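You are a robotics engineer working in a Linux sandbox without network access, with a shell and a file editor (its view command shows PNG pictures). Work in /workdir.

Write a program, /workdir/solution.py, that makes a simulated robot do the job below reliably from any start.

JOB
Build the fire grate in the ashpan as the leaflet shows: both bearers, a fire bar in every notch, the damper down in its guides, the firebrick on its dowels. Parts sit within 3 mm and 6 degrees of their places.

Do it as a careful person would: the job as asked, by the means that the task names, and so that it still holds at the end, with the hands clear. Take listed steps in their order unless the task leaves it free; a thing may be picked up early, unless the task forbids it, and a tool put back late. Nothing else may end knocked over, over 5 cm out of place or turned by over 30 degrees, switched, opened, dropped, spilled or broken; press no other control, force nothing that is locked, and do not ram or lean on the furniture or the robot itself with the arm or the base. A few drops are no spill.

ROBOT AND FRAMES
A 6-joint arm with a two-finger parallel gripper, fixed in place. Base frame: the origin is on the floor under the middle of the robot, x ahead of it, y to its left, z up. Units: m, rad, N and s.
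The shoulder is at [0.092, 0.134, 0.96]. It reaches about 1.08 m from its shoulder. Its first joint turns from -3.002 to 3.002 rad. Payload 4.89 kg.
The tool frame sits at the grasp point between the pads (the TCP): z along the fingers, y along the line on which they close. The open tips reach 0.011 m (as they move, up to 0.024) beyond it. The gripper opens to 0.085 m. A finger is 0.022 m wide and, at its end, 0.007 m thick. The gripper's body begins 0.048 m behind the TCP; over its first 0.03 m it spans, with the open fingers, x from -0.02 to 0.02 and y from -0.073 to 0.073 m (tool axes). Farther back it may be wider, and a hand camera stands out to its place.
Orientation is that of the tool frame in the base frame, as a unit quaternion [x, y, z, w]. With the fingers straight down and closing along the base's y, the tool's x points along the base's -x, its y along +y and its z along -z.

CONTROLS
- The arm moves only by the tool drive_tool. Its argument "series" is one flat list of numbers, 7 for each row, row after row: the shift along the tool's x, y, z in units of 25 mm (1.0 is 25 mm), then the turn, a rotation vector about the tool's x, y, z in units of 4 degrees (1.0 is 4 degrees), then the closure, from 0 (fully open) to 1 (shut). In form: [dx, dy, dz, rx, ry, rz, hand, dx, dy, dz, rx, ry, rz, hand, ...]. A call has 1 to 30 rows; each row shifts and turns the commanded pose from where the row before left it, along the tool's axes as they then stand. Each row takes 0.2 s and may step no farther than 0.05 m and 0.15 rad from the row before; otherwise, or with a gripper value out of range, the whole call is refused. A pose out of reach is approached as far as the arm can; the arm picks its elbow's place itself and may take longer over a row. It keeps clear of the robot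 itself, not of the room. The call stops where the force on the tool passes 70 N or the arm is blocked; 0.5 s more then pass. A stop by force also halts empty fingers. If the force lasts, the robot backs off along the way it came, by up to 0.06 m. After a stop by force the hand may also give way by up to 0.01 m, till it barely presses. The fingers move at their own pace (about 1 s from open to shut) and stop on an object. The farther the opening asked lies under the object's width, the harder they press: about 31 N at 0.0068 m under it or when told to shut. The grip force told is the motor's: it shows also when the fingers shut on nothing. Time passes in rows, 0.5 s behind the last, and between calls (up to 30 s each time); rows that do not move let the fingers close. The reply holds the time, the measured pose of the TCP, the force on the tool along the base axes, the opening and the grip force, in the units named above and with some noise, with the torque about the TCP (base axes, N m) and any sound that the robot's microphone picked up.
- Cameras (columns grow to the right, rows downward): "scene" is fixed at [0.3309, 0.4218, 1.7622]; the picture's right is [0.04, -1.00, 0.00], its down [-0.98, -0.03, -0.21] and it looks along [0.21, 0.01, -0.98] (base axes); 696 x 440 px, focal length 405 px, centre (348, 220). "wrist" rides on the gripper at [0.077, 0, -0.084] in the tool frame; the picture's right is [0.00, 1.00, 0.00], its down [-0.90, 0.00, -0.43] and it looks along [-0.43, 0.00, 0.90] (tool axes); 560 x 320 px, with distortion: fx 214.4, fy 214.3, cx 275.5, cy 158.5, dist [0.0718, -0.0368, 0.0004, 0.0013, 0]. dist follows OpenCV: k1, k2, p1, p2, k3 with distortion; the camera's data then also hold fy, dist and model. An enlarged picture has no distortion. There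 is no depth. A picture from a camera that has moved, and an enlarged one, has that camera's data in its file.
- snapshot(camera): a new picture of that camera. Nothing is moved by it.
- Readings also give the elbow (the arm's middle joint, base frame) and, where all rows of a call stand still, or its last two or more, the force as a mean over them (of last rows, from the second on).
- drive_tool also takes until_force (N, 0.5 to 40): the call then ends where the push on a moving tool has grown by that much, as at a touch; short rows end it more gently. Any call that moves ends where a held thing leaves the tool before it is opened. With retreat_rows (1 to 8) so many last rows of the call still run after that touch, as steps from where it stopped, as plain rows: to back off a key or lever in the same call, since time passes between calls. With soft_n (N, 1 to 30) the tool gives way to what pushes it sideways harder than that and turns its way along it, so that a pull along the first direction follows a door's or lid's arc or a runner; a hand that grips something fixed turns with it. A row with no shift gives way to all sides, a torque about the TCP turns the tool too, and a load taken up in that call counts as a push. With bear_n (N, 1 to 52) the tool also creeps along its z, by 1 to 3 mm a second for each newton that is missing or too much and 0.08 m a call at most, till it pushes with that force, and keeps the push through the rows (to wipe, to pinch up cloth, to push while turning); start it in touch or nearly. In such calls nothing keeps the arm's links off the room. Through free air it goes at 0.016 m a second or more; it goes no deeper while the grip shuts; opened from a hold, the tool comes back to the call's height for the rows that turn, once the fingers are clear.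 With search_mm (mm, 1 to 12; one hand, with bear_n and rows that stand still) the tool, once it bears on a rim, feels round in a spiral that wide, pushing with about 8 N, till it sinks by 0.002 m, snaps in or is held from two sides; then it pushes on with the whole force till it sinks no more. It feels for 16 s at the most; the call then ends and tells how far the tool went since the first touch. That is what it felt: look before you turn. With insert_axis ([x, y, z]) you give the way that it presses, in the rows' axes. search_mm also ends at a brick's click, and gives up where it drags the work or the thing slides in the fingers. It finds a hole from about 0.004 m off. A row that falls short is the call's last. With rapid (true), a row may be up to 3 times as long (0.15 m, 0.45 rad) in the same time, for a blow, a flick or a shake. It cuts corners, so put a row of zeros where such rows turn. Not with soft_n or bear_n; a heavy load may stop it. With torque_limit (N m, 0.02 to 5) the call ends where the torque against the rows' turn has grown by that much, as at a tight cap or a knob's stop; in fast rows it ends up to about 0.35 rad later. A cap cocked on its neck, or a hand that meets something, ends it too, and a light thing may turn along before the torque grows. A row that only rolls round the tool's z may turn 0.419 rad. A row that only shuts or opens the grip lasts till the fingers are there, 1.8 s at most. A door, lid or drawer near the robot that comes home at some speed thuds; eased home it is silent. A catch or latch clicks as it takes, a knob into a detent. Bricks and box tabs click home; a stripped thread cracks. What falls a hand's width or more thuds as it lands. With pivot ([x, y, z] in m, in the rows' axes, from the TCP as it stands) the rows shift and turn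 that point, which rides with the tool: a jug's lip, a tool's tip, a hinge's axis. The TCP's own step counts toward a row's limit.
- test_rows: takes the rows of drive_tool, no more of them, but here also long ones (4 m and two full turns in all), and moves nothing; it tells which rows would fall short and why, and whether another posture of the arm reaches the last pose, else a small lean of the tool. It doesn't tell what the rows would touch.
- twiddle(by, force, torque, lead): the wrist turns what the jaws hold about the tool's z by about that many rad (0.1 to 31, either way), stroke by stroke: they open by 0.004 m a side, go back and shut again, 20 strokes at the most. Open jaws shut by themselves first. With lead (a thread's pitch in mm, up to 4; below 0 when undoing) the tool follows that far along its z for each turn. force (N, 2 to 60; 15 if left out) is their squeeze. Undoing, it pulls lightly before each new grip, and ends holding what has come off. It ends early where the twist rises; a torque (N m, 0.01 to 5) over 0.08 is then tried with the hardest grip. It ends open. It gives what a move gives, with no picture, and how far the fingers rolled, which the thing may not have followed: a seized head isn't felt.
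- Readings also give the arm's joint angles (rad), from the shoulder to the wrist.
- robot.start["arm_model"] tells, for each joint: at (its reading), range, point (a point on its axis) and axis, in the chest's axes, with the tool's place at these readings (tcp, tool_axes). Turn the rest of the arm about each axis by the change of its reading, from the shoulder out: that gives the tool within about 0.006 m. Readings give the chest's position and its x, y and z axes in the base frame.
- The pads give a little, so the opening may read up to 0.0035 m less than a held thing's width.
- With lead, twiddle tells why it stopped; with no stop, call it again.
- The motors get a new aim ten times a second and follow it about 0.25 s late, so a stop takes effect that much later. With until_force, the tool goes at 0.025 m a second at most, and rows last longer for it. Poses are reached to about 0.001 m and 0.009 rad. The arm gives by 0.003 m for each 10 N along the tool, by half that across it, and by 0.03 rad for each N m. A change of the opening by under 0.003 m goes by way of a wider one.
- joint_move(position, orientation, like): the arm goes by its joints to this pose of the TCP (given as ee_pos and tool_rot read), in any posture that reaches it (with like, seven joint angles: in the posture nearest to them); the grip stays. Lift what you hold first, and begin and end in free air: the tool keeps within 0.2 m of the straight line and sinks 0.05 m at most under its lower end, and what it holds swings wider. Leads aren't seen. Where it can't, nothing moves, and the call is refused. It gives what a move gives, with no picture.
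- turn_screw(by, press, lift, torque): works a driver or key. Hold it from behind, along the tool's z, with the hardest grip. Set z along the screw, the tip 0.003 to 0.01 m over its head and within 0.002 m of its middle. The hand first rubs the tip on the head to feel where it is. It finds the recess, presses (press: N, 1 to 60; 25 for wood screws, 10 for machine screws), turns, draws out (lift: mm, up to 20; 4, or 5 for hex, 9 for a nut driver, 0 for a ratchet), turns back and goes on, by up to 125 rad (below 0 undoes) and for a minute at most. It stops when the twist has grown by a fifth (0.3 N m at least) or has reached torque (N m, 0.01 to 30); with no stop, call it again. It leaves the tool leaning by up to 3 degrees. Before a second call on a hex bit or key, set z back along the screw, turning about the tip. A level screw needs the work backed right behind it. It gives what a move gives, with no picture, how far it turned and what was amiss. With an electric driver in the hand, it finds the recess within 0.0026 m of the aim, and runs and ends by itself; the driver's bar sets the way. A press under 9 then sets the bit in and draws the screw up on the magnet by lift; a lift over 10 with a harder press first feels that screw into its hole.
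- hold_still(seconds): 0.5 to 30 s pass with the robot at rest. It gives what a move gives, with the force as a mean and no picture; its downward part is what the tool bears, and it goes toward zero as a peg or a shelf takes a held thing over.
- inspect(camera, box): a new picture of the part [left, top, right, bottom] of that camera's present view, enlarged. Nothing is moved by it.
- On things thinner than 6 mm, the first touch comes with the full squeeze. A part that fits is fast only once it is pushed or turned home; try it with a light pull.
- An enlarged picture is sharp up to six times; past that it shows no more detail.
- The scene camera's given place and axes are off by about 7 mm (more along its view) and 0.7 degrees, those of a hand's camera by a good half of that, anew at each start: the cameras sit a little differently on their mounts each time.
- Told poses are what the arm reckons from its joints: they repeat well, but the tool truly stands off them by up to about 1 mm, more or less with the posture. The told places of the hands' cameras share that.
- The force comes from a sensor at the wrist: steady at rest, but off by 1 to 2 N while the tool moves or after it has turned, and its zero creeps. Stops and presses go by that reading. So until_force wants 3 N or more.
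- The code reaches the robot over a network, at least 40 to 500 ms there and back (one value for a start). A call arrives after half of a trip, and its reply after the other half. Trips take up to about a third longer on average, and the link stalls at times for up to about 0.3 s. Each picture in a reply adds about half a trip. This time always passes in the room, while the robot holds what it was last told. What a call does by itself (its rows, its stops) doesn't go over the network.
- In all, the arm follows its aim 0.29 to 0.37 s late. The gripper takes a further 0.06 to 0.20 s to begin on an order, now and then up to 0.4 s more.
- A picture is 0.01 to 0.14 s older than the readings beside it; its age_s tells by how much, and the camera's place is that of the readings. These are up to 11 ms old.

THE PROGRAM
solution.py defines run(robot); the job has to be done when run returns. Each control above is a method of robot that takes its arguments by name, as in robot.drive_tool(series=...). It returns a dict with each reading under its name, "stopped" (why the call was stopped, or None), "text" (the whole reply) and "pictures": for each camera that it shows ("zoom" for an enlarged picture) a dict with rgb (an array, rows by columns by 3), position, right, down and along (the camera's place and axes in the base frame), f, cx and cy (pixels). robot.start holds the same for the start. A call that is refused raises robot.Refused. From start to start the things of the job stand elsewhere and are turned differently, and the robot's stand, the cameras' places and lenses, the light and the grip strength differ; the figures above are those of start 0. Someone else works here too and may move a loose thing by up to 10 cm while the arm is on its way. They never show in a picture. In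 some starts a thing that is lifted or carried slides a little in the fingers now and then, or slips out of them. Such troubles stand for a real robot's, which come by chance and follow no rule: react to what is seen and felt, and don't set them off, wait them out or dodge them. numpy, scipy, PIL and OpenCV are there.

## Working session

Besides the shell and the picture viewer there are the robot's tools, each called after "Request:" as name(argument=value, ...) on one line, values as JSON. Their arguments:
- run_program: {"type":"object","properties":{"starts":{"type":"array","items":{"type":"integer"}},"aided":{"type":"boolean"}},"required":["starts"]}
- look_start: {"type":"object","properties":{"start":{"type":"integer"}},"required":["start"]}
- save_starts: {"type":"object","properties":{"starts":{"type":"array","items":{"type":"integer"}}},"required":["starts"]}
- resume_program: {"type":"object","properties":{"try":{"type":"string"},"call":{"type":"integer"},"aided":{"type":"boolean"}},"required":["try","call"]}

Start 0 reads:
time: 0.0
ee_pos: [0.5603, 0.0173, 1.0746]
tool_rot: [0.001, 1.0, 0.0, 0.0]
wrist_force: [0.0, 0.0, 0.0]
moment: [0.0, 0.0, 0.0]
width: 0.0853
grasp_force: 0.0
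joint angles: [-0.237, -0.009, 0.0, 1.756, 1.747, 1.571, -0.236]
elbow: [0.058, 0.008, 1.3849]
chest position: [0.0, 0.0002, 0.9601]
chest axes: [[1.0, 0.0, 0.0], [0.0, 1.0, 0.0], [0.0, 0.0, 1.0]]
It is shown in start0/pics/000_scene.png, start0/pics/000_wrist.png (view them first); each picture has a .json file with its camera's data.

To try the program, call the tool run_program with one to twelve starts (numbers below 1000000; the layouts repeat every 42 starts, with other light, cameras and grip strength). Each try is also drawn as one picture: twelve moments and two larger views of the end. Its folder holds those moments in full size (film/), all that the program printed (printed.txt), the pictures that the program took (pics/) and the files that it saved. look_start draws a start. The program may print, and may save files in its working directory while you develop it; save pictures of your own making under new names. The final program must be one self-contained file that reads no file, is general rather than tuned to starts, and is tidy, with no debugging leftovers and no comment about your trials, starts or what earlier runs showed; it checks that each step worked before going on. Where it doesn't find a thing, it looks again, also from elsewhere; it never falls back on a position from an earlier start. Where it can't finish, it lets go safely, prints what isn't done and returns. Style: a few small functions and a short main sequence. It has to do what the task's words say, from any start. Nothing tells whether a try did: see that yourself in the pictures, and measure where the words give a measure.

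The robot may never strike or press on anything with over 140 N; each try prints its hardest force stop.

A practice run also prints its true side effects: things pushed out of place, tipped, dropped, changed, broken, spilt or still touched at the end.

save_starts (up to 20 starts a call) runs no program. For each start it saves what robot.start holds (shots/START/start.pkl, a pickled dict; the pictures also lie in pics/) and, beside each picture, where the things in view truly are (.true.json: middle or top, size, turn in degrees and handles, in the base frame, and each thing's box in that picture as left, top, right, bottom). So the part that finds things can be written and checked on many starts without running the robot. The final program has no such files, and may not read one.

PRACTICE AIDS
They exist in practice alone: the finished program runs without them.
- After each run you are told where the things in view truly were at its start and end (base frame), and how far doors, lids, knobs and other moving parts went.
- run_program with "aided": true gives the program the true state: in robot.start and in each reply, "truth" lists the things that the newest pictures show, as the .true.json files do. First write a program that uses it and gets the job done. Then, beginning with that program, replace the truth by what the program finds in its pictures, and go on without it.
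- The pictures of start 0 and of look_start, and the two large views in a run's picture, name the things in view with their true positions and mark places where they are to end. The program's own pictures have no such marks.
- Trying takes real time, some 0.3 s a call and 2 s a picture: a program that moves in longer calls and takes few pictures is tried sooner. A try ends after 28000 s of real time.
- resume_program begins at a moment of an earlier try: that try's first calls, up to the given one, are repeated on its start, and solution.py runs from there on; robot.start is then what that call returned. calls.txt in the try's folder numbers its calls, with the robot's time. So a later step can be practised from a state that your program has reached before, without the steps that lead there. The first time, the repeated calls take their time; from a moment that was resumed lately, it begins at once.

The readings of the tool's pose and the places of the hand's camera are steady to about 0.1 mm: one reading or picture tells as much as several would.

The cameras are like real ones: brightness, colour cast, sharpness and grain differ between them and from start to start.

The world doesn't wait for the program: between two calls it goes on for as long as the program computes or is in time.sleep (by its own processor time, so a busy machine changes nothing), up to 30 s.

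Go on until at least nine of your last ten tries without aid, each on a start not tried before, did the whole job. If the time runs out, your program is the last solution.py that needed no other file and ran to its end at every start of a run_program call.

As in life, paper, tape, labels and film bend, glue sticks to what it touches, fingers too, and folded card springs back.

```bash
cd /workdir; ls -laR . | head -50; cat start0/pics/*.json; nproc; free -g
```

```text
.:
total 16
drwxr-xr-x  4 agent agent 4096 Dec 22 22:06 .
drwxr-xr-x 22 root  root  4096 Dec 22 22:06 ..
drwxr-xr-x  2 agent agent 4096 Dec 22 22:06 pics
drwxr-xr-x  3 agent agent 4096 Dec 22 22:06 start0

./pics:
total 8
drwxr-xr-x 2 agent agent 4096 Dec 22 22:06 .
drwxr-xr-x 4 agent agent 4096 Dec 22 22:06 ..

./start0:
total 12
drwxr-xr-x 3 agent agent 4096 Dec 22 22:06 .
drwxr-xr-x 4 agent agent 4096 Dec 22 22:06 ..
drwxr-xr-x 2 agent agent 4096 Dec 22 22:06 pics

./start0/pics:
total 656
drwxr-xr-x 2 agent agent   4096 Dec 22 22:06 .
drwxr-xr-x 3 agent agent   4096 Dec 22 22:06 ..
-rw-r--r-- 1 agent agent    196 Jan  1  1970 000_scene.json
-rw-r--r-- 1 agent agent 404078 Jan  1  1970 000_scene.png
-rw-r--r-- 1 agent agent    275 Jan  1  1970 000_wrist.json
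-rw-r--r-- 1 agent agent 246674 Jan  1  1970 000_wrist.png
{"position": [0.3309, 0.4218, 1.7622], "right": [0.0351, -0.9994, 0.0], "down": [-0.9762, -0.0343, -0.2142], "along": [0.2141, 0.0075, -0.9768], "f": 405.3, "cx": 348.0, "cy": 220.0, "age_s": 0.1}{"position": [0.4833, 0.0173, 1.1587], "right": [0.0011, 1.0, -0.0007], "down": [0.9028, -0.0007, 0.4301], "along": [0.4301, -0.0011, -0.9028], "f": 214.4, "cx": 275.5, "cy": 158.5, "fy": 214.3, "dist": [0.0718, -0.0368, 0.0004, 0.0013, 0], "model": "radial", "age_s": 0.091}2
               total        used        free      shared  buff/cache   available
Mem:               3           0           3           0           0           3
Swap:              0           0           0
```

View /workdir/start0/pics/000_scene.png

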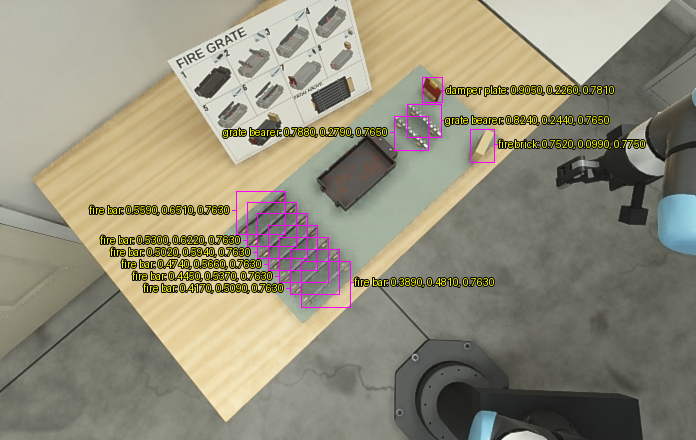

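View /workdir/start0/pics/000_wrist.png

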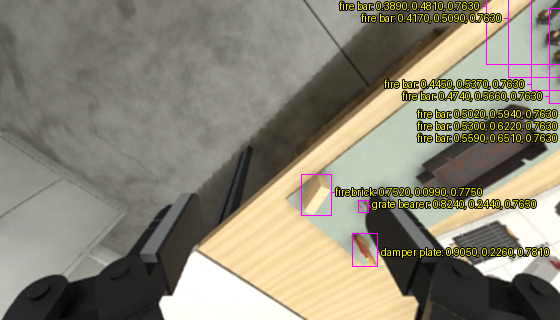

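Request:
save_starts(starts=[0,1,2,3,4,5,6,7,8,9,10,11,12,13,14,15,16,17,18,19])

```text
shots/0: start.pkl, pics/000_scene.true.json, pics/000_wrist.true.json
shots/1: start.pkl, pics/000_scene.true.json, pics/000_wrist.true.json
shots/2: start.pkl, pics/000_scene.true.json, pics/000_wrist.true.json
shots/3: start.pkl, pics/000_scene.true.json, pics/000_wrist.true.json
shots/4: start.pkl, pics/000_scene.true.json, pics/000_wrist.true.json
shots/5: start.pkl, pics/000_scene.true.json, pics/000_wrist.true.json
shots/6: start.pkl, pics/000_scene.true.json, pics/000_wrist.true.json
shots/7: start.pkl, pics/000_scene.true.json, pics/000_wrist.true.json
shots/8: start.pkl, pics/000_scene.true.json, pics/000_wrist.true.json
shots/9: start.pkl, pics/000_scene.true.json, pics/000_wrist.true.json
shots/10: start.pkl, pics/000_scene.true.json, pics/000_wrist.true.json
shots/11: start.pkl, pics/000_scene.true.json, pics/000_wrist.true.json
shots/12: start.pkl, pics/000_scene.true.json, pics/000_wrist.true.json
shots/13: start.pkl, pics/000_scene.true.json, pics/000_wrist.true.json
shots/14: start.pkl, pics/000_scene.true.json, pics/000_wrist.true.json
shots/15: start.pkl, pics/000_scene.true.json, pics/000_wrist.true.json
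shots/16: start.pkl, pics/000_scene.true.json, pics/000_wrist.true.json
shots/17: start.pkl, pics/000_scene.true.json, pics/000_wrist.true.json
shots/18: start.pkl, pics/000_scene.true.json, pics/000_wrist.true.json
shots/19: start.pkl, pics/000_scene.true.json, pics/000_wrist.true.json
```

Request:
look_start(start=1)

```text
time: 0.0
ee_pos: [0.1728, 0.5632, 1.0869]
tool_rot: [0.0, 1.0, -0.001, 0.0]
wrist_force: [0.0, 0.0, 0.0]
moment: [0.0, 0.0, 0.0]
width: 0.0853
grasp_force: 0.1
joint angles: [1.138, 0.166, 0.0, 1.532, 1.698, 1.573, 1.14]
elbow: [0.0832, 0.067, 1.3789]
chest position: [-0.0002, -0.0001, 0.96]
chest axes: [[1.0, 0.0, 0.0], [0.0, 1.0, 0.0], [0.0, 0.0, 1.0]]
pictures: runs/002_start1/pics/000_scene.png, runs/002_start1/pics/000_wrist.png
```

```bash
cd /workdir; ls shots/0 shots/0/pics; cat shots/0/pics/000_scene.true.json; python3 -c "
import pickle
d=pickle.load(open('shots/0/start.pkl','rb'))
for k,v in d.items():
    if k!='pictures': print(k,v)
for k,v in d['pictures'].items():
    print(k,{a:(b if a!='rgb' else b.shape) for a,b in v.items()})
"; python3 -V; pip list 2>/dev/null
```

```text
shots/0:
pics
start.pkl

shots/0/pics:
000_scene.json
000_scene.png
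000_scene.true.json
000_wrist.json
000_wrist.png
000_wrist.true.json
{"time_s": 0.0, "things": [{"name": "grate bearer", "centre": [0.788, 0.279, 0.765], "size": [0.006, 0.118, 0.033], "yaw": -45.0, "tilt": 0, "foot_top_z": [0.749, 0.782], "box": [394, 116, 428, 150]}, {"name": "grate bearer", "centre": [0.824, 0.244, 0.765], "size": [0.006, 0.118, 0.033], "yaw": -45.0, "tilt": 0, "foot_top_z": [0.749, 0.782], "box": [407, 104, 441, 137]}, {"name": "fire bar", "centre": [0.389, 0.481, 0.763], "size": [0.152, 0.007, 0.028], "yaw": -45.0, "tilt": 0, "foot_top_z": [0.749, 0.777], "box": [301, 261, 350, 307]}, {"name": "fire bar", "centre": [0.417, 0.509, 0.763], "size": [0.152, 0.007, 0.028], "yaw": -45.0, "tilt": 0, "foot_top_z": [0.749, 0.777], "box": [290, 249, 339, 294]}, {"name": "fire bar", "centre": [0.445, 0.537, 0.763], "size": [0.152, 0.007, 0.028], "yaw": -45.0, "tilt": 0, "foot_top_z": [0.749, 0.777], "box": [279, 237, 328, 282]}, {"name": "fire bar", "centre": [0.474, 0.566, 0.763], "size": [0.152, 0.007, 0.028], "yaw": -45.0, "tilt": 0, "foot_top_z": [0.749, 0.777], "box": [268, 225, 317, 270]}, {"name": "fire bar", "centre": [0.502, 0.594, 0.763], "size": [0.152, 0.007, 0.028], "yaw": -45.0, "tilt": 0, "foot_top_z": [0.749, 0.777], "box": [257, 213, 307, 258]}, {"name": "fire bar", "centre": [0.53, 0.622, 0.763], "size": [0.152, 0.007, 0.028], "yaw": -45.0, "tilt": 0, "foot_top_z": [0.749, 0.777], "box": [247, 202, 296, 246]}, {"name": "fire bar", "centre": [0.559, 0.651, 0.763], "size": [0.152, 0.007, 0.028], "yaw": -45.0, "tilt": 0, "foot_top_z": [0.749, 0.777], "box": [236, 191, 285, 234]}, {"name": "damper plate", "centre": [0.905, 0.226, 0.781], "size": [0.008, 0.056, 0.064], "yaw": -45.0, "tilt": 0, "foot_top_z": [0.749, 0.813], "box": [422, 77, 442, 102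]}, {"name": "firebrick", "centre": [0.752, 0.099, 0.775], "size": [0.022, 0.068, 0.052], "yaw": -116.0, "tilt": 0, "foot_top_z": [0.749, 0.801], "box": [470, 129, 494, 162]}]}stopped None
text time: 0.0
ee_pos: [0.5603, 0.0173, 1.0746]
tool_rot: [0.001, 1.0, 0.0, 0.0]
wrist_force: [0.0, 0.0, 0.0]
moment: [0.0, 0.0, 0.0]
width: 0.0853
grasp_force: 0.0
joint angles: [-0.237, -0.009, 0.0, 1.756, 1.747, 1.571, -0.236]
elbow: [0.058, 0.008, 1.3849]
chest position: [0.0, 0.0002, 0.9601]
chest axes: [[1.0, 0.0, 0.0], [0.0, 1.0, 0.0], [0.0, 0.0, 1.0]]
time 0.0
ee_pos [0.5603, 0.0173, 1.0746]
tool_rot [0.001, 1.0, 0.0, 0.0]
wrist_force [0.0, 0.0, 0.0]
moment [0.0, 0.0, 0.0]
width 0.0853
grasp_force 0.0
joint angles [-0.237, -0.009, 0.0, 1.756, 1.747, 1.571, -0.236]
elbow [0.058, 0.008, 1.3849]
chest position [0.0, 0.0002, 0.9601]
chest axes [[1.0, 0.0, 0.0], [0.0, 1.0, 0.0], [0.0, 0.0, 1.0]]
arm_model {'at': [-0.23667, -0.0089, 0.0, 1.75528, 1.7469, 1.57027, -0.23562], 'range': [[-2.96706, 2.96706], [-1.65806, 1.95477], [0.0, 0.0], [0.03491, 2.86234], [-1.15192, 4.76475], [-2.96706, 2.96706], [-3.05433, 3.05433]], 'point': [[0.06, 0.0, 0.0], [0.0924, 0.1342, 0.0], [0.0924, 0.1342, 0.0], [0.058, 0.0077, 0.425], [0.4332, -0.0828, 0.3565], [0.463, 0.0406, 0.3565], [0.5602, 0.0172, 0.2566]], 'axis': [[0.0, 0.0, 1.0], [0.2345, 0.9721, 0.0], [0.0, 0.0, 0.0], [0.2345, 0.9721, 0.0], [-0.2345, -0.9721, 0.0], [-0.9721, 0.2345, -0.0006], [0.0007, 0.0004, -1.0]], 'slides': [False, False, False, False, False, False, False], 'tcp': [0.5603, 0.0173, 0.1145], 'tool_axes': [[-1.0, 0.0011, -0.0007], [0.0011, 1.0, 0.0004], [0.0007, 0.0004, -1.0]]}
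scene {'position': array([0.3309, 0.4218, 1.7622]), 'right': array([ 0.0351, -0.9994,  0.    ]), 'down': array([-0.9762, -0.0343, -0.2142]), 'along': array([ 0.2141,  0.0075, -0.9768]), 'f': 405.3, 'cx': 348.0, 'cy': 220.0, 'age_s': 0.1, 'rgb': (440, 696, 3)}
wrist {'position': array([0.4833, 0.0173, 1.1587]), 'right': array([ 1.1e-03,  1.0e+00, -7.0e-04]), 'down': array([ 9.028e-01, -7.000e-04,  4.301e-01]), 'along': array([ 0.4301, -0.0011, -0.9028]), 'f': 214.4, 'cx': 275.5, 'cy': 158.5, 'fy': 214.3, 'dist': array([ 0.0718, -0.0368,  0.0004,  0.0013,  0.    ]), 'model': 'radial', 'age_s': 0.091, 'rgb': (320, 560, 3)}
Python 3.13.15
```

View /workdir/runs/002_start1/pics/000_scene.png

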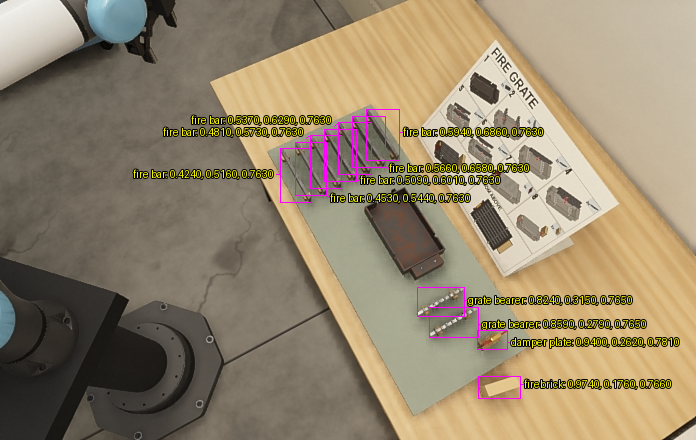

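Request:
save_starts(starts=[20,21,22,23,24,25,26,27,28,29])

```text
shots/20: start.pkl, pics/000_scene.true.json, pics/000_wrist.true.json
shots/21: start.pkl, pics/000_scene.true.json, pics/000_wrist.true.json
shots/22: start.pkl, pics/000_scene.true.json, pics/000_wrist.true.json
shots/23: start.pkl, pics/000_scene.true.json, pics/000_wrist.true.json
shots/24: start.pkl, pics/000_scene.true.json, pics/000_wrist.true.json
shots/25: start.pkl, pics/000_scene.true.json, pics/000_wrist.true.json
shots/26: start.pkl, pics/000_scene.true.json, pics/000_wrist.true.json
shots/27: start.pkl, pics/000_scene.true.json, pics/000_wrist.true.json
shots/28: start.pkl, pics/000_scene.true.json, pics/000_wrist.true.json
shots/29: start.pkl, pics/000_scene.true.json, pics/000_wrist.true.json
```

```bash
cd /workdir; python3 -c "
import pickle,json,numpy as np,cv2
ims=[]
for s in range(30):
    d=pickle.load(open(f'shots/{s}/start.pkl','rb'))
    t=json.load(open(f'shots/{s}/pics/000_scene.true.json'))['things']
    sc=d['pictures']['scene']
    print(s,'ee',d['ee_pos'],'chest',d['chest position'],'cam',sc['position'],sc['f'],sc['rgb'].shape, d['pictures']['wrist']['f'],len(t))
    nb=[x for x in t if x['name']=='fire bar']
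    for x in t:
        if x['name']!='fire bar' or x is nb[0] or x is nb[-1]: print('    ',x['name'],x['centre'],x['size'],x['yaw'],x['tilt'],x['foot_top_z'])
    ims.append(sc['rgb'][:,:,::-1])
for k in range(5):
    cv2.imwrite(f'pics/m{k}.png',np.vstack([np.hstack(ims[k*6+i*2:k*6+i*2+2]) for i in range(3)]))
" | cut -c1-200 | head -120
```

```text
0 ee [0.5603, 0.0173, 1.0746] chest [0.0, 0.0002, 0.9601] cam [0.3309 0.4218 1.7622] 405.3 (440, 696, 3) 214.4 11
     grate bearer [0.788, 0.279, 0.765] [0.006, 0.118, 0.033] -45.0 0 [0.749, 0.782]
     grate bearer [0.824, 0.244, 0.765] [0.006, 0.118, 0.033] -45.0 0 [0.749, 0.782]
     fire bar [0.389, 0.481, 0.763] [0.152, 0.007, 0.028] -45.0 0 [0.749, 0.777]
     fire bar [0.559, 0.651, 0.763] [0.152, 0.007, 0.028] -45.0 0 [0.749, 0.777]
     damper plate [0.905, 0.226, 0.781] [0.008, 0.056, 0.064] -45.0 0 [0.749, 0.813]
     firebrick [0.752, 0.099, 0.775] [0.022, 0.068, 0.052] -116.0 0 [0.749, 0.801]
1 ee [0.1728, 0.5632, 1.0869] chest [-0.0002, -0.0001, 0.96] cam [0.6892 0.0194 1.7876] 479.5 (440, 696, 3) 214.4 11
     grate bearer [0.824, 0.315, 0.765] [0.006, 0.118, 0.033] -45.0 0 [0.749, 0.782]
     grate bearer [0.859, 0.279, 0.765] [0.006, 0.118, 0.033] -45.0 0 [0.749, 0.782]
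     fire bar [0.424, 0.516, 0.763] [0.152, 0.007, 0.028] -45.0 0 [0.749, 0.777]
     fire bar [0.594, 0.686, 0.763] [0.152, 0.007, 0.028] -45.0 0 [0.749, 0.777]
     damper plate [0.94, 0.262, 0.781] [0.008, 0.056, 0.064] -45.0 0 [0.749, 0.813]
     firebrick [0.974, 0.176, 0.766] [0.022, 0.068, 0.052] -57.0 0 [0.74, 0.792]
2 ee [0.3792, 0.2656, 1.0548] chest [-0.0, -0.0, 0.9601] cam [0.5031 0.2414 1.7729] 588.7 (440, 696, 3) 214.4 13
     grate bearer [0.753, 0.244, 0.765] [0.006, 0.118, 0.033] -45.0 0 [0.749, 0.782]
     grate bearer [0.788, 0.209, 0.765] [0.006, 0.118, 0.033] -45.0 0 [0.749, 0.782]
     fire bar [0.354, 0.445, 0.763] [0.152, 0.007, 0.028] -45.0 0 [0.749, 0.777]
     fire bar [0.523, 0.615, 0.763] [0.152, 0.007, 0.028] -45.0 0 [0.749, 0.777]
     damper plate [0.87, 0.191, 0.781] [0.008, 0.056, 0.064] -45.0 0 [0.749, 0.813]
     firebrick [0.561, 0.214, 0.775] [0.022, 0.068, 0.052] -19.0 0 [0.749, 0.801]
     fire grate board [0.612, 0.357, 0.752] [0.7, 0.3, 0.025] -45.0 0 [0.74, 0.765]
     ashpan [0.642, 0.376, 0.767] [0.208, 0.108, 0.037] -45.0 0 [0.749, 0.786]
3 ee [0.1871, 0.4965, 1.0174] chest [-0.0002, 0.0001, 0.9598] cam [0.3353 0.1569 2.1384] 604.4 (440, 696, 3) 214.4 11
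     grate bearer [0.894, 0.315, 0.765] [0.006, 0.118, 0.033] -45.0 0 [0.749, 0.782]
     grate bearer [0.93, 0.279, 0.765] [0.006, 0.118, 0.033] -45.0 0 [0.749, 0.782]
     fire bar [0.495, 0.516, 0.763] [0.152, 0.007, 0.028] -45.0 0 [0.749, 0.777]
     fire bar [0.665, 0.686, 0.763] [0.152, 0.007, 0.028] -45.0 0 [0.749, 0.777]
     damper plate [1.011, 0.262, 0.781] [0.008, 0.056, 0.064] -45.0 0 [0.749, 0.813]
     firebrick [0.804, 0.192, 0.775] [0.022, 0.068, 0.052] 62.0 0 [0.749, 0.801]
4 ee [0.3614, 0.3388, 1.0884] chest [-0.0, 0.0002, 0.9599] cam [ 0.7776 -0.0258  1.7507] 460.9 (440, 696, 3) 214.4 11
     grate bearer [0.894, 0.244, 0.765] [0.006, 0.118, 0.033] -45.0 0 [0.749, 0.782]
     grate bearer [0.93, 0.209, 0.765] [0.006, 0.118, 0.033] -45.0 0 [0.749, 0.782]
     fire bar [0.495, 0.445, 0.763] [0.152, 0.007, 0.028] -45.0 0 [0.749, 0.777]
     fire bar [0.665, 0.615, 0.763] [0.152, 0.007, 0.028] -45.0 0 [0.749, 0.777]
     damper plate [1.011, 0.191, 0.781] [0.008, 0.056, 0.064] -45.0 0 [0.749, 0.813]
     firebrick [0.909, 0.038, 0.775] [0.022, 0.068, 0.052] 15.0 0 [0.749, 0.801]
5 ee [0.2355, 0.4878, 1.0851] chest [-0.0001, 0.0002, 0.9598] cam [0.7291 0.0847 1.7087] 437.7 (440, 696, 3) 214.4 11
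     grate bearer [0.753, 0.244, 0.765] [0.006, 0.118, 0.033] -45.0 0 [0.749, 0.782]
     grate bearer [0.788, 0.209, 0.765] [0.006, 0.118, 0.033] -45.0 0 [0.749, 0.782]
     fire bar [0.354, 0.445, 0.763] [0.152, 0.007, 0.028] -45.0 0 [0.749, 0.777]
     fire bar [0.523, 0.615, 0.763] [0.152, 0.007, 0.028] -45.0 0 [0.749, 0.777]
     damper plate [0.87, 0.191, 0.781] [0.008, 0.056, 0.064] -45.0 0 [0.749, 0.813]
     firebrick [0.634, 0.214, 0.775] [0.022, 0.068, 0.052] 55.0 0 [0.749, 0.801]
6 ee [0.5458, 0.1286, 1.057] chest [-0.0, 0.0001, 0.9601] cam [0.4017 0.2042 1.7427] 520.9 (440, 696, 3) 214.4 11
     grate bearer [0.824, 0.315, 0.765] [0.006, 0.118, 0.033] -45.0 0 [0.749, 0.782]
     grate bearer [0.859, 0.279, 0.765] [0.006, 0.118, 0.033] -45.0 0 [0.749, 0.782]
     fire bar [0.424, 0.516, 0.763] [0.152, 0.007, 0.028] -45.0 0 [0.749, 0.777]
     fire bar [0.594, 0.686, 0.763] [0.152, 0.007, 0.028] -45.0 0 [0.749, 0.777]
     damper plate [0.94, 0.262, 0.781] [0.008, 0.056, 0.064] -45.0 0 [0.749, 0.813]
     firebrick [0.653, 0.337, 0.775] [0.022, 0.068, 0.052] 78.0 0 [0.749, 0.801]
7 ee [0.4144, 0.2604, 1.0259] chest [-0.0001, 0.0, 0.96] cam [0.5358 0.0232 1.7472] 604.4 (440, 696, 3) 214.4 13
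     grate bearer [0.859, 0.209, 0.765] [0.006, 0.118, 0.033] -45.0 0 [0.749, 0.782]
     grate bearer [0.894, 0.173, 0.765] [0.006, 0.118, 0.033] -45.0 0 [0.749, 0.782]
     fire bar [0.46, 0.41, 0.763] [0.152, 0.007, 0.028] -45.0 0 [0.749, 0.777]
     fire bar [0.629, 0.58, 0.763] [0.152, 0.007, 0.028] -45.0 0 [0.749, 0.777]
     damper plate [0.976, 0.156, 0.781] [0.008, 0.056, 0.064] -45.0 0 [0.749, 0.813]
     firebrick [1.022, 0.085, 0.766] [0.022, 0.068, 0.052] 139.0 0 [0.74, 0.792]
     fire grate board [0.718, 0.322, 0.752] [0.7, 0.3, 0.025] -45.0 0 [0.74, 0.765]
     ashpan [0.748, 0.341, 0.767] [0.208, 0.108, 0.037] -45.0 0 [0.749, 0.786]
8 ee [0.2829, 0.4819, 1.0192] chest [-0.0001, -0.0, 0.9599] cam [ 0.6819 -0.0267  1.7374] 482.6 (440, 696, 3) 214.4 11
     grate bearer [0.824, 0.173, 0.765] [0.006, 0.118, 0.033] -45.0 0 [0.749, 0.782]
     grate bearer [0.859, 0.138, 0.765] [0.006, 0.118, 0.033] -45.0 0 [0.749, 0.782]
     fire bar [0.424, 0.375, 0.763] [0.152, 0.007, 0.028] -45.0 0 [0.749, 0.777]
     fire bar [0.594, 0.544, 0.763] [0.152, 0.007, 0.028] -45.0 0 [0.749, 0.777]
     damper plate [0.94, 0.12, 0.781] [0.008, 0.056, 0.064] -45.0 0 [0.749, 0.813]
     firebrick [0.887, 0.044, 0.775] [0.022, 0.068, 0.052] 56.0 0 [0.749, 0.801]
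9 ee [0.3251, 0.3223, 1.002] chest [-0.0002, -0.0001, 0.9601] cam [0.8061 0.1786 1.7678] 464.2 (440, 696, 3) 214.4 11
     grate bearer [0.824, 0.385, 0.765] [0.006, 0.118, 0.033] -45.0 0 [0.749, 0.782]
     grate bearer [0.859, 0.35, 0.765] [0.006, 0.118, 0.033] -45.0 0 [0.749, 0.782]
     fire bar [0.424, 0.587, 0.763] [0.152, 0.007, 0.028] -45.0 0 [0.749, 0.777]
     fire bar [0.594, 0.757, 0.763] [0.152, 0.007, 0.028] -45.0 0 [0.749, 0.777]
     damper plate [0.94, 0.332, 0.781] [0.008, 0.056, 0.064] -45.0 0 [0.749, 0.813]
     firebrick [0.946, 0.211, 0.766] [0.022, 0.068, 0.052] 24.0 0 [0.74, 0.792]
10 ee [0.5716, 0.0466, 1.0641] chest [-0.0002, 0.0, 0.96] cam [0.4382 0.1911 1.7404] 566.2 (440, 696, 3) 214.4 11
     grate bearer [0.859, 0.35, 0.765] [0.006, 0.118, 0.033] -45.0 0 [0.749, 0.782]
     grate bearer [0.894, 0.315, 0.765] [0.006, 0.118, 0.033] -45.0 0 [0.749, 0.782]
     fire bar [0.46, 0.552, 0.763] [0.152, 0.007, 0.028] -45.0 0 [0.749, 0.777]
     fire bar [0.629, 0.721, 0.763] [0.152, 0.007, 0.028] -45.0 0 [0.749, 0.777]
     damper plate [0.976, 0.297, 0.781] [0.008, 0.056, 0.064] -45.0 0 [0.749, 0.813]
     firebrick [0.774, 0.214, 0.775] [0.022, 0.068, 0.052] -149.0 0 [0.749, 0.801]
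11 ee [0.5074, 0.1365, 1.0675] chest [-0.0002, -0.0001, 0.96] cam [0.3273 0.2253 1.7947] 503.1 (440, 696, 3) 214.4 13
     grate bearer [0.788, 0.209, 0.765] [0.006, 0.118, 0.033] -45.0 0 [0.749, 0.782]
     grate bearer [0.824, 0.173, 0.765] [0.006, 0.118, 0.033] -45.0 0 [0.749, 0.782]
     fire bar [0.389, 0.41, 0.763] [0.152, 0.007, 0.028] -45.0 0 [0.749, 0.777]
     fire bar [0.559, 0.58, 0.763] [0.152, 0.007, 0.028] -45.0 0 [0.749, 0.777]
     damper plate [0.905, 0.156, 0.781] [0.008, 0.056, 0.064] -45.0 0 [0.749, 0.813]
     firebrick [0.991, 0.114, 0.766] [0.022, 0.068, 0.052] -111.0 0 [0.74, 0.792]
     fire grate board [0.647, 0.322, 0.752] [0.7, 0.3, 0.025] -45.0 0 [0.74, 0.765]
     ashpan [0.677, 0.341, 0.767] [0.208, 0.108, 0.037] -45.0 0 [0.749, 0.786]
12 ee [0.3801, 0.255, 1.0778] chest [0.0001, 0.0, 0.9601] cam [0.4966 0.1502 1.7681] 604.4 (440, 696, 3) 214.4 11
     grate bearer [0.824, 0.315, 0.765] [0.006, 0.118, 0.033] -45.0 0 [0.749, 0.782]
     grate bearer [0.859, 0.279, 0.765] [0.006, 0.118, 0.033] -45.0 0 [0.749, 0.782]
     fire bar [0.424, 0.516, 0.763] [0.152, 0.007, 0.028] -45.0 0 [0.749, 0.777]
     fire bar [0.594, 0.686, 0.763] [0.152, 0.007, 0.028] -45.0 0 [0.749, 0.777]
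     damper plate [0.94, 0.262, 0.781] [0.008, 0.056, 0.064] -45.0 0 [0.749, 0.813]
     firebrick [0.712, 0.265, 0.775] [0.022, 0.068, 0.052] -27.0 0 [0.749, 0.801]
13 ee [0.5909, 0.0928, 1.0267] chest [0.0001, 0.0001, 0.96] cam [0.6757 0.1098 1.7741] 454.1 (440, 696, 3) 214.4 13
     grate bearer [0.859, 0.209, 0.765] [0.006, 0.118, 0.033] -45.0 0 [0.749, 0.782]
     grate bearer [0.894, 0.173, 0.765] [0.006, 0.118, 0.033] -45.0 0 [0.749, 0.782]
     fire bar [0.46, 0.41, 0.763] [0.152, 0.007, 0.028] -45.0 0 [0.749, 0.777]
     fire bar [0.629, 0.58, 0.763] [0.152, 0.007, 0.028] -45.0 0 [0.749, 0.777]
     damper plate [0.976, 0.156, 0.781] [0.008, 0.056, 0.064] -45.0 0 [0.749, 0.813]
     firebrick [0.861, -0.003, 0.775] [0.022, 0.068, 0.052] 46.0 0 [0.749, 0.801]
     fire grate board [0.718, 0.322, 0.752] [0.7, 0.3, 0.025] -45.0 0 [0.74, 0.765]
     ashpan [0.748, 0.341, 0.767] [0.208, 0.108, 0.037] -45.0 0 [0.749, 0.786]
14 ee [0.5612, -0.0052, 1.0983] chest [-0.0002, 0.0, 0.9599] cam [0.5353 0.0542 1.7733] 546.8 (440, 696, 3) 214.4 11
     grate bearer [0.824, 0.173, 0.765] [0.006, 0.118, 0.033] -45.0 0 [0.749, 0.782]
     grate bearer [0.859, 0.138, 0.765] [0.006, 0.118, 0.033] -45.0 0 [0.749, 0.782]
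     fire bar [0.424, 0.375, 0.763] [0.152, 0.007, 0.028] -45.0 0 [0.749, 0.777]
     fire bar [0.594, 0.544, 0.763] [0.152, 0.007, 0.028] -45.0 0 [0.749, 0.777]
     damper plate [0.94, 0.12, 0.781] [0.008, 0.056, 0.064] -45.0 0 [0.749, 0.813]
     firebrick [0.996, 0.169, 0.775] [0.022, 0.068, 0.052] 73.0 0 [0.749, 0.801]
15 ee [0.3685, 0.4582, 1.0251] chest [-0.0001, 0.0, 0.96] cam [0.4876 0.0141 2.0585] 604.4 (440, 696, 3) 214.4 11
     grate bearer [0.894, 0.315, 0.765] [0.006, 0.118, 0.033] -45.0 0 [0.749, 0.782]
     grate bearer [0.93, 0.279, 0.765] [0.006, 0.118, 0.033] -45.0 0 [0.749, 0.782]
     fire bar [0.495, 0.516, 0.763] [0.152, 0.007, 0.028] -45.0 0 [0.749, 0.777]
     fire bar [0.665, 0.686, 0.763] [0.152, 0.007, 0.028] -45.0 0 [0.749, 0.777]
     damper plate [1.011, 0.262, 0.781] [0.008, 0.056, 0.064] -45.0 0 [0.749, 0.813]
     firebrick [0.921, 0.218, 0.775] [0.022, 0.068, 0.052] 134.0 0 [0.749, 0.801]
```

View /workdir/pics/m0.png

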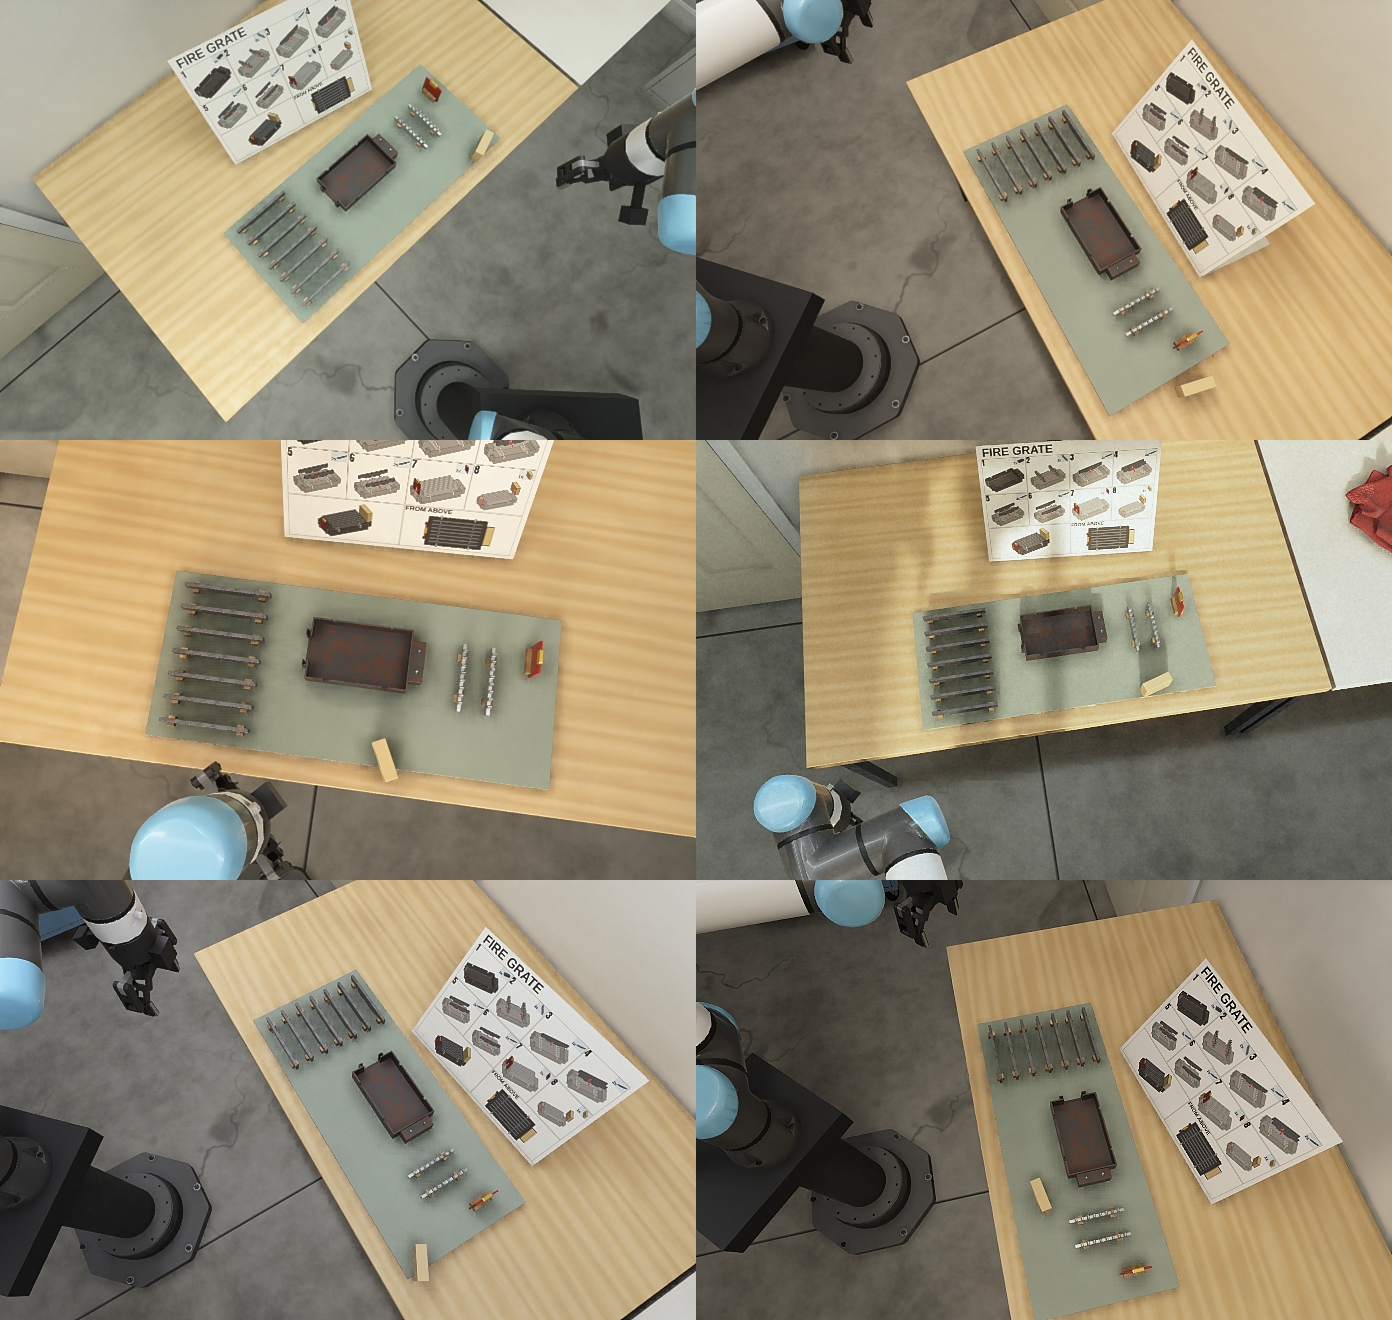

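```bash
cd /workdir; python3 -c "
import pickle,json,numpy as np,cv2
for s in range(30):
    d=pickle.load(open(f'shots/{s}/start.pkl','rb'))
    t=json.load(open(f'shots/{s}/pics/000_scene.true.json'))['things']
    dm=[x for x in t if x['name']=='damper plate'][0]
    a=np.radians(dm['yaw']);R=np.array([[np.cos(a),-np.sin(a)],[np.sin(a),np.cos(a)]])
    c=np.array(dm['centre'][:2])-R@[0.3,0.065]
    b=[x for x in t if x['name']=='firebrick']
    print(s,dm['yaw'],c.round(3),[((R.T@(np.array(x['centre'][:2])-c)).round(3).tolist(),x['yaw']-dm['yaw'],x['tilt'],x['foot_top_z']) for x in b],len(t),d['ee_pos'],d['tool_rot'])
    if s==2:
        for x in t: print('   ',x['name'],(R.T@(np.array(x['centre'][:2])-c)).round(4),x)
"
cat > solution.py <<'E'
import numpy as np
def run(robot):
    t=robot.start['truth']
    print(t)
    for box in ([270,0,480,130],[275,0,375,63],[365,0,465,63],[275,45,375,108],[365,45,465,108],[280,70,380,133],[365,70,465,133],[305,150,421,223],[410,135,526,208],[200,160,316,233],[410,205,526,278]):
        robot.inspect(camera='scene',box=box)
E
```

```text
0 -45.0 [0.647 0.392] [([0.282, -0.133], -71.0, 0, [0.749, 0.801])] 11 [0.5603, 0.0173, 1.0746] [0.001, 1.0, 0.0, 0.0]
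1 -45.0 [0.682 0.428] [([0.385, 0.028], -12.0, 0, [0.74, 0.792])] 11 [0.1728, 0.5632, 1.0869] [0.0, 1.0, -0.001, 0.0]
2 -45.0 [0.612 0.357] [([0.065, -0.137], 26.0, 0, [0.749, 0.801])] 13 [0.3792, 0.2656, 1.0548] [0.0, 1.0, 0.0, 0.0]
    grate bearer [0.1798 0.0197] {'name': 'grate bearer', 'centre': [0.753, 0.244, 0.765], 'size': [0.006, 0.118, 0.033], 'yaw': -45.0, 'tilt': 0, 'foot_top_z': [0.749, 0.782], 'box': [455, 204, 468, 272]}
    grate bearer [0.2293 0.0197] {'name': 'grate bearer', 'centre': [0.788, 0.209, 0.765], 'size': [0.006, 0.118, 0.033], 'yaw': -45.0, 'tilt': 0, 'foot_top_z': [0.749, 0.782], 'box': [484, 207, 497, 276]}
    fire bar [-0.2445 -0.1203] {'name': 'fire bar', 'centre': [0.354, 0.445, 0.763], 'size': [0.152, 0.007, 0.028], 'yaw': -45.0, 'tilt': 0, 'foot_top_z': [0.749, 0.777], 'box': [159, 277, 250, 293]}
    fire bar [-0.2452 -0.08  ] {'name': 'fire bar', 'centre': [0.382, 0.474, 0.763], 'size': [0.152, 0.007, 0.028], 'yaw': -45.0, 'tilt': 0, 'foot_top_z': [0.749, 0.777], 'box': [163, 254, 254, 270]}
    fire bar [-0.2452 -0.0404] {'name': 'fire bar', 'centre': [0.41, 0.502, 0.763], 'size': [0.152, 0.007, 0.028], 'yaw': -45.0, 'tilt': 0, 'foot_top_z': [0.749, 0.777], 'box': [168, 231, 258, 247]}
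    fire bar [-0.2452 -0.0008] {'name': 'fire bar', 'centre': [0.438, 0.53, 0.763], 'size': [0.152, 0.007, 0.028], 'yaw': -45.0, 'tilt': 0, 'foot_top_z': [0.749, 0.777], 'box': [172, 208, 261, 225]}
    fire bar [-0.2452  0.0403] {'name': 'fire bar', 'centre': [0.467, 0.559, 0.763], 'size': [0.152, 0.007, 0.028], 'yaw': -45.0, 'tilt': 0, 'foot_top_z': [0.749, 0.777], 'box': [176, 185, 265, 202]}
    fire bar [-0.2452  0.0798] {'name': 'fire bar', 'centre': [0.495, 0.587, 0.763], 'size': [0.152, 0.007, 0.028], 'yaw': -45.0, 'tilt': 0, 'foot_top_z': [0.749, 0.777], 'box': [181, 163, 268, 181]}
    fire bar [-0.2452  0.1194] {'name': 'fire bar', 'centre': [0.523, 0.615, 0.763], 'size': [0.152, 0.007, 0.028], 'yaw': -45.0, 'tilt': 0, 'foot_top_z': [0.749, 0.777], 'box': [185, 142, 272, 159]}
    damper plate [0.3   0.065] {'name': 'damper plate', 'centre': [0.87, 0.191, 0.781], 'size': [0.008, 0.056, 0.064], 'yaw': -45.0, 'tilt': 0, 'foot_top_z': [0.749, 0.813], 'box': [528, 201, 544, 238]}
    firebrick [ 0.0652 -0.1372] {'name': 'firebrick', 'centre': [0.561, 0.214, 0.775], 'size': [0.022, 0.068, 0.052], 'yaw': -19.0, 'tilt': 0, 'foot_top_z': [0.749, 0.801], 'box': [372, 298, 398, 342]}
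    fire grate board [ 0.0002 -0.0001] {'name': 'fire grate board', 'centre': [0.612, 0.357, 0.752], 'size': [0.7, 0.3, 0.025], 'yaw': -45.0, 'tilt': 0, 'foot_top_z': [0.74, 0.765], 'box': [145, 130, 562, 350]}
    ashpan [0.008  0.0346] {'name': 'ashpan', 'centre': [0.642, 0.376, 0.767], 'size': [0.208, 0.108, 0.037], 'yaw': -45.0, 'tilt': 0, 'foot_top_z': [0.749, 0.786], 'box': [301, 177, 426, 254]}
3 -45.0 [0.753 0.428] [([0.203, -0.131], 107.0, 0, [0.749, 0.801])] 11 [0.1871, 0.4965, 1.0174] [0.0, 1.0, 0.0, 0.0]
4 -45.0 [0.753 0.357] [([0.336, -0.115], 60.0, 0, [0.749, 0.801])] 11 [0.3614, 0.3388, 1.0884] [0.0, 1.0, 0.0, 0.0]
5 -45.0 [0.612 0.357] [([0.117, -0.086], 100.0, 0, [0.749, 0.801])] 11 [0.2355, 0.4878, 1.0851] [0.0, 1.0, 0.0, 0.0]
6 -45.0 [0.682 0.428] [([0.044, -0.085], 123.0, 0, [0.749, 0.801])] 11 [0.5458, 0.1286, 1.057] [0.0, 1.0, 0.0, 0.0]
7 -45.0 [0.718 0.322] [([0.383, 0.047], 184.0, 0, [0.74, 0.792])] 13 [0.4144, 0.2604, 1.0259] [0.001, 1.0, -0.001, 0.0]
8 -45.0 [0.682 0.286] [([0.316, -0.026], 101.0, 0, [0.749, 0.801])] 11 [0.2829, 0.4819, 1.0192] [-0.001, 1.0, 0.001, 0.001]
9 -45.0 [0.682 0.498] [([0.39, -0.016], 69.0, 0, [0.74, 0.792])] 11 [0.3251, 0.3223, 1.002] [0.001, 1.0, -0.001, -0.001]
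10 -45.0 [0.718 0.463] [([0.216, -0.137], -104.0, 0, [0.749, 0.801])] 11 [0.5716, 0.0466, 1.0641] [0.0, 1.0, 0.0, 0.0]
11 -45.0 [0.647 0.322] [([0.391, 0.096], -66.0, 0, [0.74, 0.792])] 13 [0.5074, 0.1365, 1.0675] [0.0, 1.0, 0.0, 0.0]
12 -45.0 [0.682 0.428] [([0.137, -0.094], 18.0, 0, [0.749, 0.801])] 11 [0.3801, 0.255, 1.0778] [0.0, 1.0, 0.0, 0.0]
13 -45.0 [0.718 0.322] [([0.331, -0.129], 91.0, 0, [0.749, 0.801])] 13 [0.5909, 0.0928, 1.0267] [-0.001, 1.0, 0.0, -0.001]
14 -45.0 [0.682 0.286] [([0.305, 0.139], 118.0, 0, [0.749, 0.801])] 11 [0.5612, -0.0052, 1.0983] [-0.001, 1.0, 0.0, 0.0]
15 -45.0 [0.753 0.428] [([0.267, -0.03], 179.0, 0, [0.749, 0.801])] 11 [0.3685, 0.4582, 1.0251] [0.0, 1.0, 0.0, 0.0]
16 -45.0 [0.682 0.357] [([0.251, -0.147], 20.0, 0, [0.749, 0.801])] 11 [0.5454, -0.1234, 1.0648] [0.0, 1.0, 0.0, 0.0]
17 -45.0 [0.789 0.392] [([0.251, -0.14], 190.0, 0, [0.749, 0.801])] 11 [0.1834, 0.5518, 1.0436] [0.0, 1.0, 0.0, 0.0]
18 -45.0 [0.647 0.392] [([0.058, 0.139], 25.0, 0, [0.749, 0.801])] 13 [0.5265, 0.3401, 1.0233] [-0.001, 1.0, -0.002, -0.001]
19 -45.0 [0.612 0.357] [([0.28, -0.108], 54.0, 0, [0.749, 0.801])] 11 [0.1012, 0.5278, 0.9938] [0.0, 1.0, 0.0, 0.0]
20 -45.0 [0.718 0.463] [([0.207, 0.189], -104.0, 90, [0.74, 0.762])] 12 [0.4034, 0.338, 1.0258] [0.0, 1.0, 0.0, 0.0]
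21 -45.0 [0.682 0.286] [([0.354, 0.181], 220.0, 90, [0.74, 0.762])] 11 [0.3149, 0.2967, 1.0539] [0.0, 1.0, 0.0, 0.0]
22 -45.0 [0.718 0.392] [([0.248, -0.164], -28.0, 12, [0.74, 0.805])] 11 [0.3106, 0.4845, 1.0604] [0.0, 1.0, 0.001, 0.0]
23 -45.0 [0.541 0.357] [([0.092, -0.074], 156.0, 0, [0.749, 0.801])] 13 [0.5567, 0.066, 0.9989] [0.0, 1.0, 0.0, 0.0]
24 -45.0 [0.612 0.357] [([0.027, 0.185], 92.0, 0, [0.74, 0.792])] 13 [0.5142, 0.3581, 1.0836] [0.0, 1.0, 0.0, -0.001]
25 -45.0 [0.718 0.392] [([0.272, -0.141], -130.0, 0, [0.749, 0.801])] 11 [0.6121, -0.1347, 1.0659] [0.0, 1.0, 0.0, 0.001]
26 -45.0 [0.682 0.286] [([0.174, -0.089], 199.0, 0, [0.749, 0.801])] 11 [0.418, 0.469, 1.0891] [0.0, 1.0, 0.0, 0.0]
27 -45.0 [0.682 0.428] [([0.284, -0.018], -58.0, 0, [0.749, 0.801])] 11 [0.1043, 0.492, 1.0521] [0.0, 1.0, 0.0, 0.0]
28 -45.0 [0.718 0.322] [([0.176, -0.147], -95.0, 0, [0.749, 0.801])] 11 [0.3375, 0.307, 1.0123] [0.0, 1.0, 0.0, 0.0]
29 -45.0 [0.682 0.215] [([0.328, -0.088], 81.0, 0, [0.749, 0.801])] 13 [0.4295, 0.381, 1.0509] [0.0, 1.0, 0.0, -0.001]
```

Request:
run_program(starts=[3], aided=true)

```text
start 3: the program ran to its end; ended at 5 s after 11 calls; force stops 0; side effects: none; picture: runs/004_start3/film.png
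truly, at the start (base frame, m): grate bearer middle [0.894, 0.315, 0.765], turned -45.0 degrees; grate bearer middle [0.93, 0.279, 0.765], turned -45.0 degrees; fire bar middle [0.495, 0.516, 0.763], turned -45.0 degrees; fire bar middle [0.523, 0.544, 0.763], turned -45.0 degrees; fire bar middle [0.552, 0.573, 0.763], turned -45.0 degrees; fire bar middle [0.58, 0.601, 0.763], turned -45.0 degrees; fire bar middle [0.608, 0.629, 0.763], turned -45.0 degrees; fire bar middle [0.636, 0.658, 0.763], turned -45.0 degrees; fire bar middle [0.665, 0.686, 0.763], turned -45.0 degrees; damper plate middle [1.011, 0.262, 0.781], turned -45.0 degrees; firebrick middle [0.804, 0.192, 0.775], turned 62.0 degrees
truly, at the end (base frame, m): grate bearer middle [0.894, 0.315, 0.765], turned -45.0 degrees; grate bearer middle [0.93, 0.279, 0.765], turned -45.0 degrees; fire bar middle [0.495, 0.516, 0.763], turned -45.0 degrees; fire bar middle [0.523, 0.544, 0.763], turned -45.0 degrees; fire bar middle [0.552, 0.573, 0.763], turned -45.0 degrees; fire bar middle [0.58, 0.601, 0.763], turned -45.0 degrees; fire bar middle [0.608, 0.629, 0.763], turned -45.0 degrees; fire bar middle [0.636, 0.658, 0.763], turned -45.0 degrees; fire bar middle [0.665, 0.686, 0.763], turned -45.0 degrees; damper plate middle [1.011, 0.262, 0.781], turned -45.0 degrees; firebrick middle [0.804, 0.192, 0.775], turned 62.0 degrees
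[{'name': 'grate bearer', 'centre': [0.894, 0.315, 0.765], 'size': [0.006, 0.118, 0.033], 'yaw': -45.0, 'tilt': 0, 'foot_top_z': [0.749, 0.782]}, {'name': 'grate bearer', 'centre': [0.93, 0.279, 0.765], 'size': [0.006, 0.118, 0.033], 'yaw': -45.0, 'tilt': 0, 'foot_top_z': [0.749, 0.782]}, {'name': 'fire bar', 'centre': [0.495, 0.516, 0.763], 'size': [0.152, 0.007, 0.028], 'yaw': -45.0, 'tilt': 0, 'foot_top_z': [0.749, 0.777]}, {'name': 'fire bar', 'centre': [0.523, 0.544, 0.763], 'size': [0.152, 0.007, 0.028], 'yaw': -45.0, 'tilt': 0, 'foot_top_z': [0.749, 0.777]}, {'name': 'fire bar', 'centre': [0.552, 0.573, 0.763], 'size': [0.152, 0.007, 0.028], 'yaw': -45.0, 'tilt': 0, 'foot_top_z': [0.749, 0.777]}, {'name': 'fire bar', 'centre': [0.58, 0.601, 0.763], 'size': [0.152, 0.007, 0.028], 'yaw': -45.0, 'tilt': 0, 'foot_top_z': [0.749, 0.777]}, {'name': 'fire bar', 'centre': [0.608, 0.629, 0.763], 'size': [0.152, 0.007, 0.028], 'yaw': -45.0, 'tilt': 0, 'foot_top_z': [0.749, 0.777]}, {'name': 'fire bar', 'centre': [0.636, 0.658, 0.763], 'size': [0.152, 0.007, 0.028], 'yaw': -45.0, 'tilt': 0, 'foot_top_z': [0.749, 0.777]}, {'name': 'fire bar', 'centre': [0.665, 0.686, 0.763], 'size': [0.152, 0.007, 0.028], 'yaw': -45.0, 'tilt': 0, 'foot_top_z': [0.749, 0.777]}, {'name': 'damper plate', 'centre': [1.011, 0.262, 0.781], 'size': [0.008, 0.056, 0.064], 'yaw': -45.0, 'tilt': 0, 'foot_top_z': [0.749, 0.813]}, {'name': 'firebrick', 'centre': [0.804, 0.192, 0.775], 'size': [0.022, 0.068, 0.052], 'yaw': 62.0, 'tilt': 0, 'foot_top_z': [0.749, 0.801]}]
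```

```bash
cd /workdir; ls -R runs/004_start3; cat runs/004_start3/calls.txt; cat runs/004_start3/pics/001*.json; python3 -c "
import cv2,glob
for f in sorted(glob.glob('runs/004_start3/pics/*.png')): print(f,cv2.imread(f).shape)"
```

```text
runs/004_start3:
calls.txt
film
film.png
pics
printed.txt
solution.py

runs/004_start3/film:
00_0s.png
01_0s.png
02_0s.png
03_0s.png
04_0s.png
05_0s.png
06_5s.png
07_5s.png
08_5s.png
09_5s.png
10_5s.png
11_5s.png

runs/004_start3/pics:
000_scene.json
000_scene.png
000_wrist.json
000_wrist.png
001_zoom.json
001_zoom.png
002_zoom.json
002_zoom.png
003_zoom.json
003_zoom.png
004_zoom.json
004_zoom.png
005_zoom.json
005_zoom.png
006_zoom.json
006_zoom.png
007_zoom.json
007_zoom.png
008_zoom.json
008_zoom.png
009_zoom.json
009_zoom.png
010_zoom.json
010_zoom.png
011_zoom.json
011_zoom.png
1 0.2 s inspect
2 0.6 s inspect
3 1.1 s inspect
4 1.5 s inspect
5 2.0 s inspect
6 2.5 s inspect
7 2.9 s inspect
8 3.4 s inspect
9 3.8 s inspect
10 4.3 s inspect
11 4.7 s inspect
{"position": [0.3353, 0.1569, 2.1384], "right": [0.5795, -0.815, 0.0], "down": [-0.7718, -0.5488, -0.3211], "along": [0.2617, 0.1861, -0.947], "f": 2003.3, "cx": 258.5, "cy": 729.1, "age_s": 0.094}runs/004_start3/pics/000_scene.png (440, 696, 3)
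runs/004_start3/pics/000_wrist.png (320, 560, 3)
runs/004_start3/pics/001_zoom.png (440, 696, 3)
runs/004_start3/pics/002_zoom.png (440, 696, 3)
runs/004_start3/pics/003_zoom.png (440, 696, 3)
runs/004_start3/pics/004_zoom.png (440, 696, 3)
runs/004_start3/pics/005_zoom.png (440, 696, 3)
runs/004_start3/pics/006_zoom.png (440, 696, 3)
runs/004_start3/pics/007_zoom.png (440, 696, 3)
runs/004_start3/pics/008_zoom.png (440, 696, 3)
runs/004_start3/pics/009_zoom.png (440, 696, 3)
runs/004_start3/pics/010_zoom.png (440, 696, 3)
runs/004_start3/pics/011_zoom.png (440, 696, 3)
```

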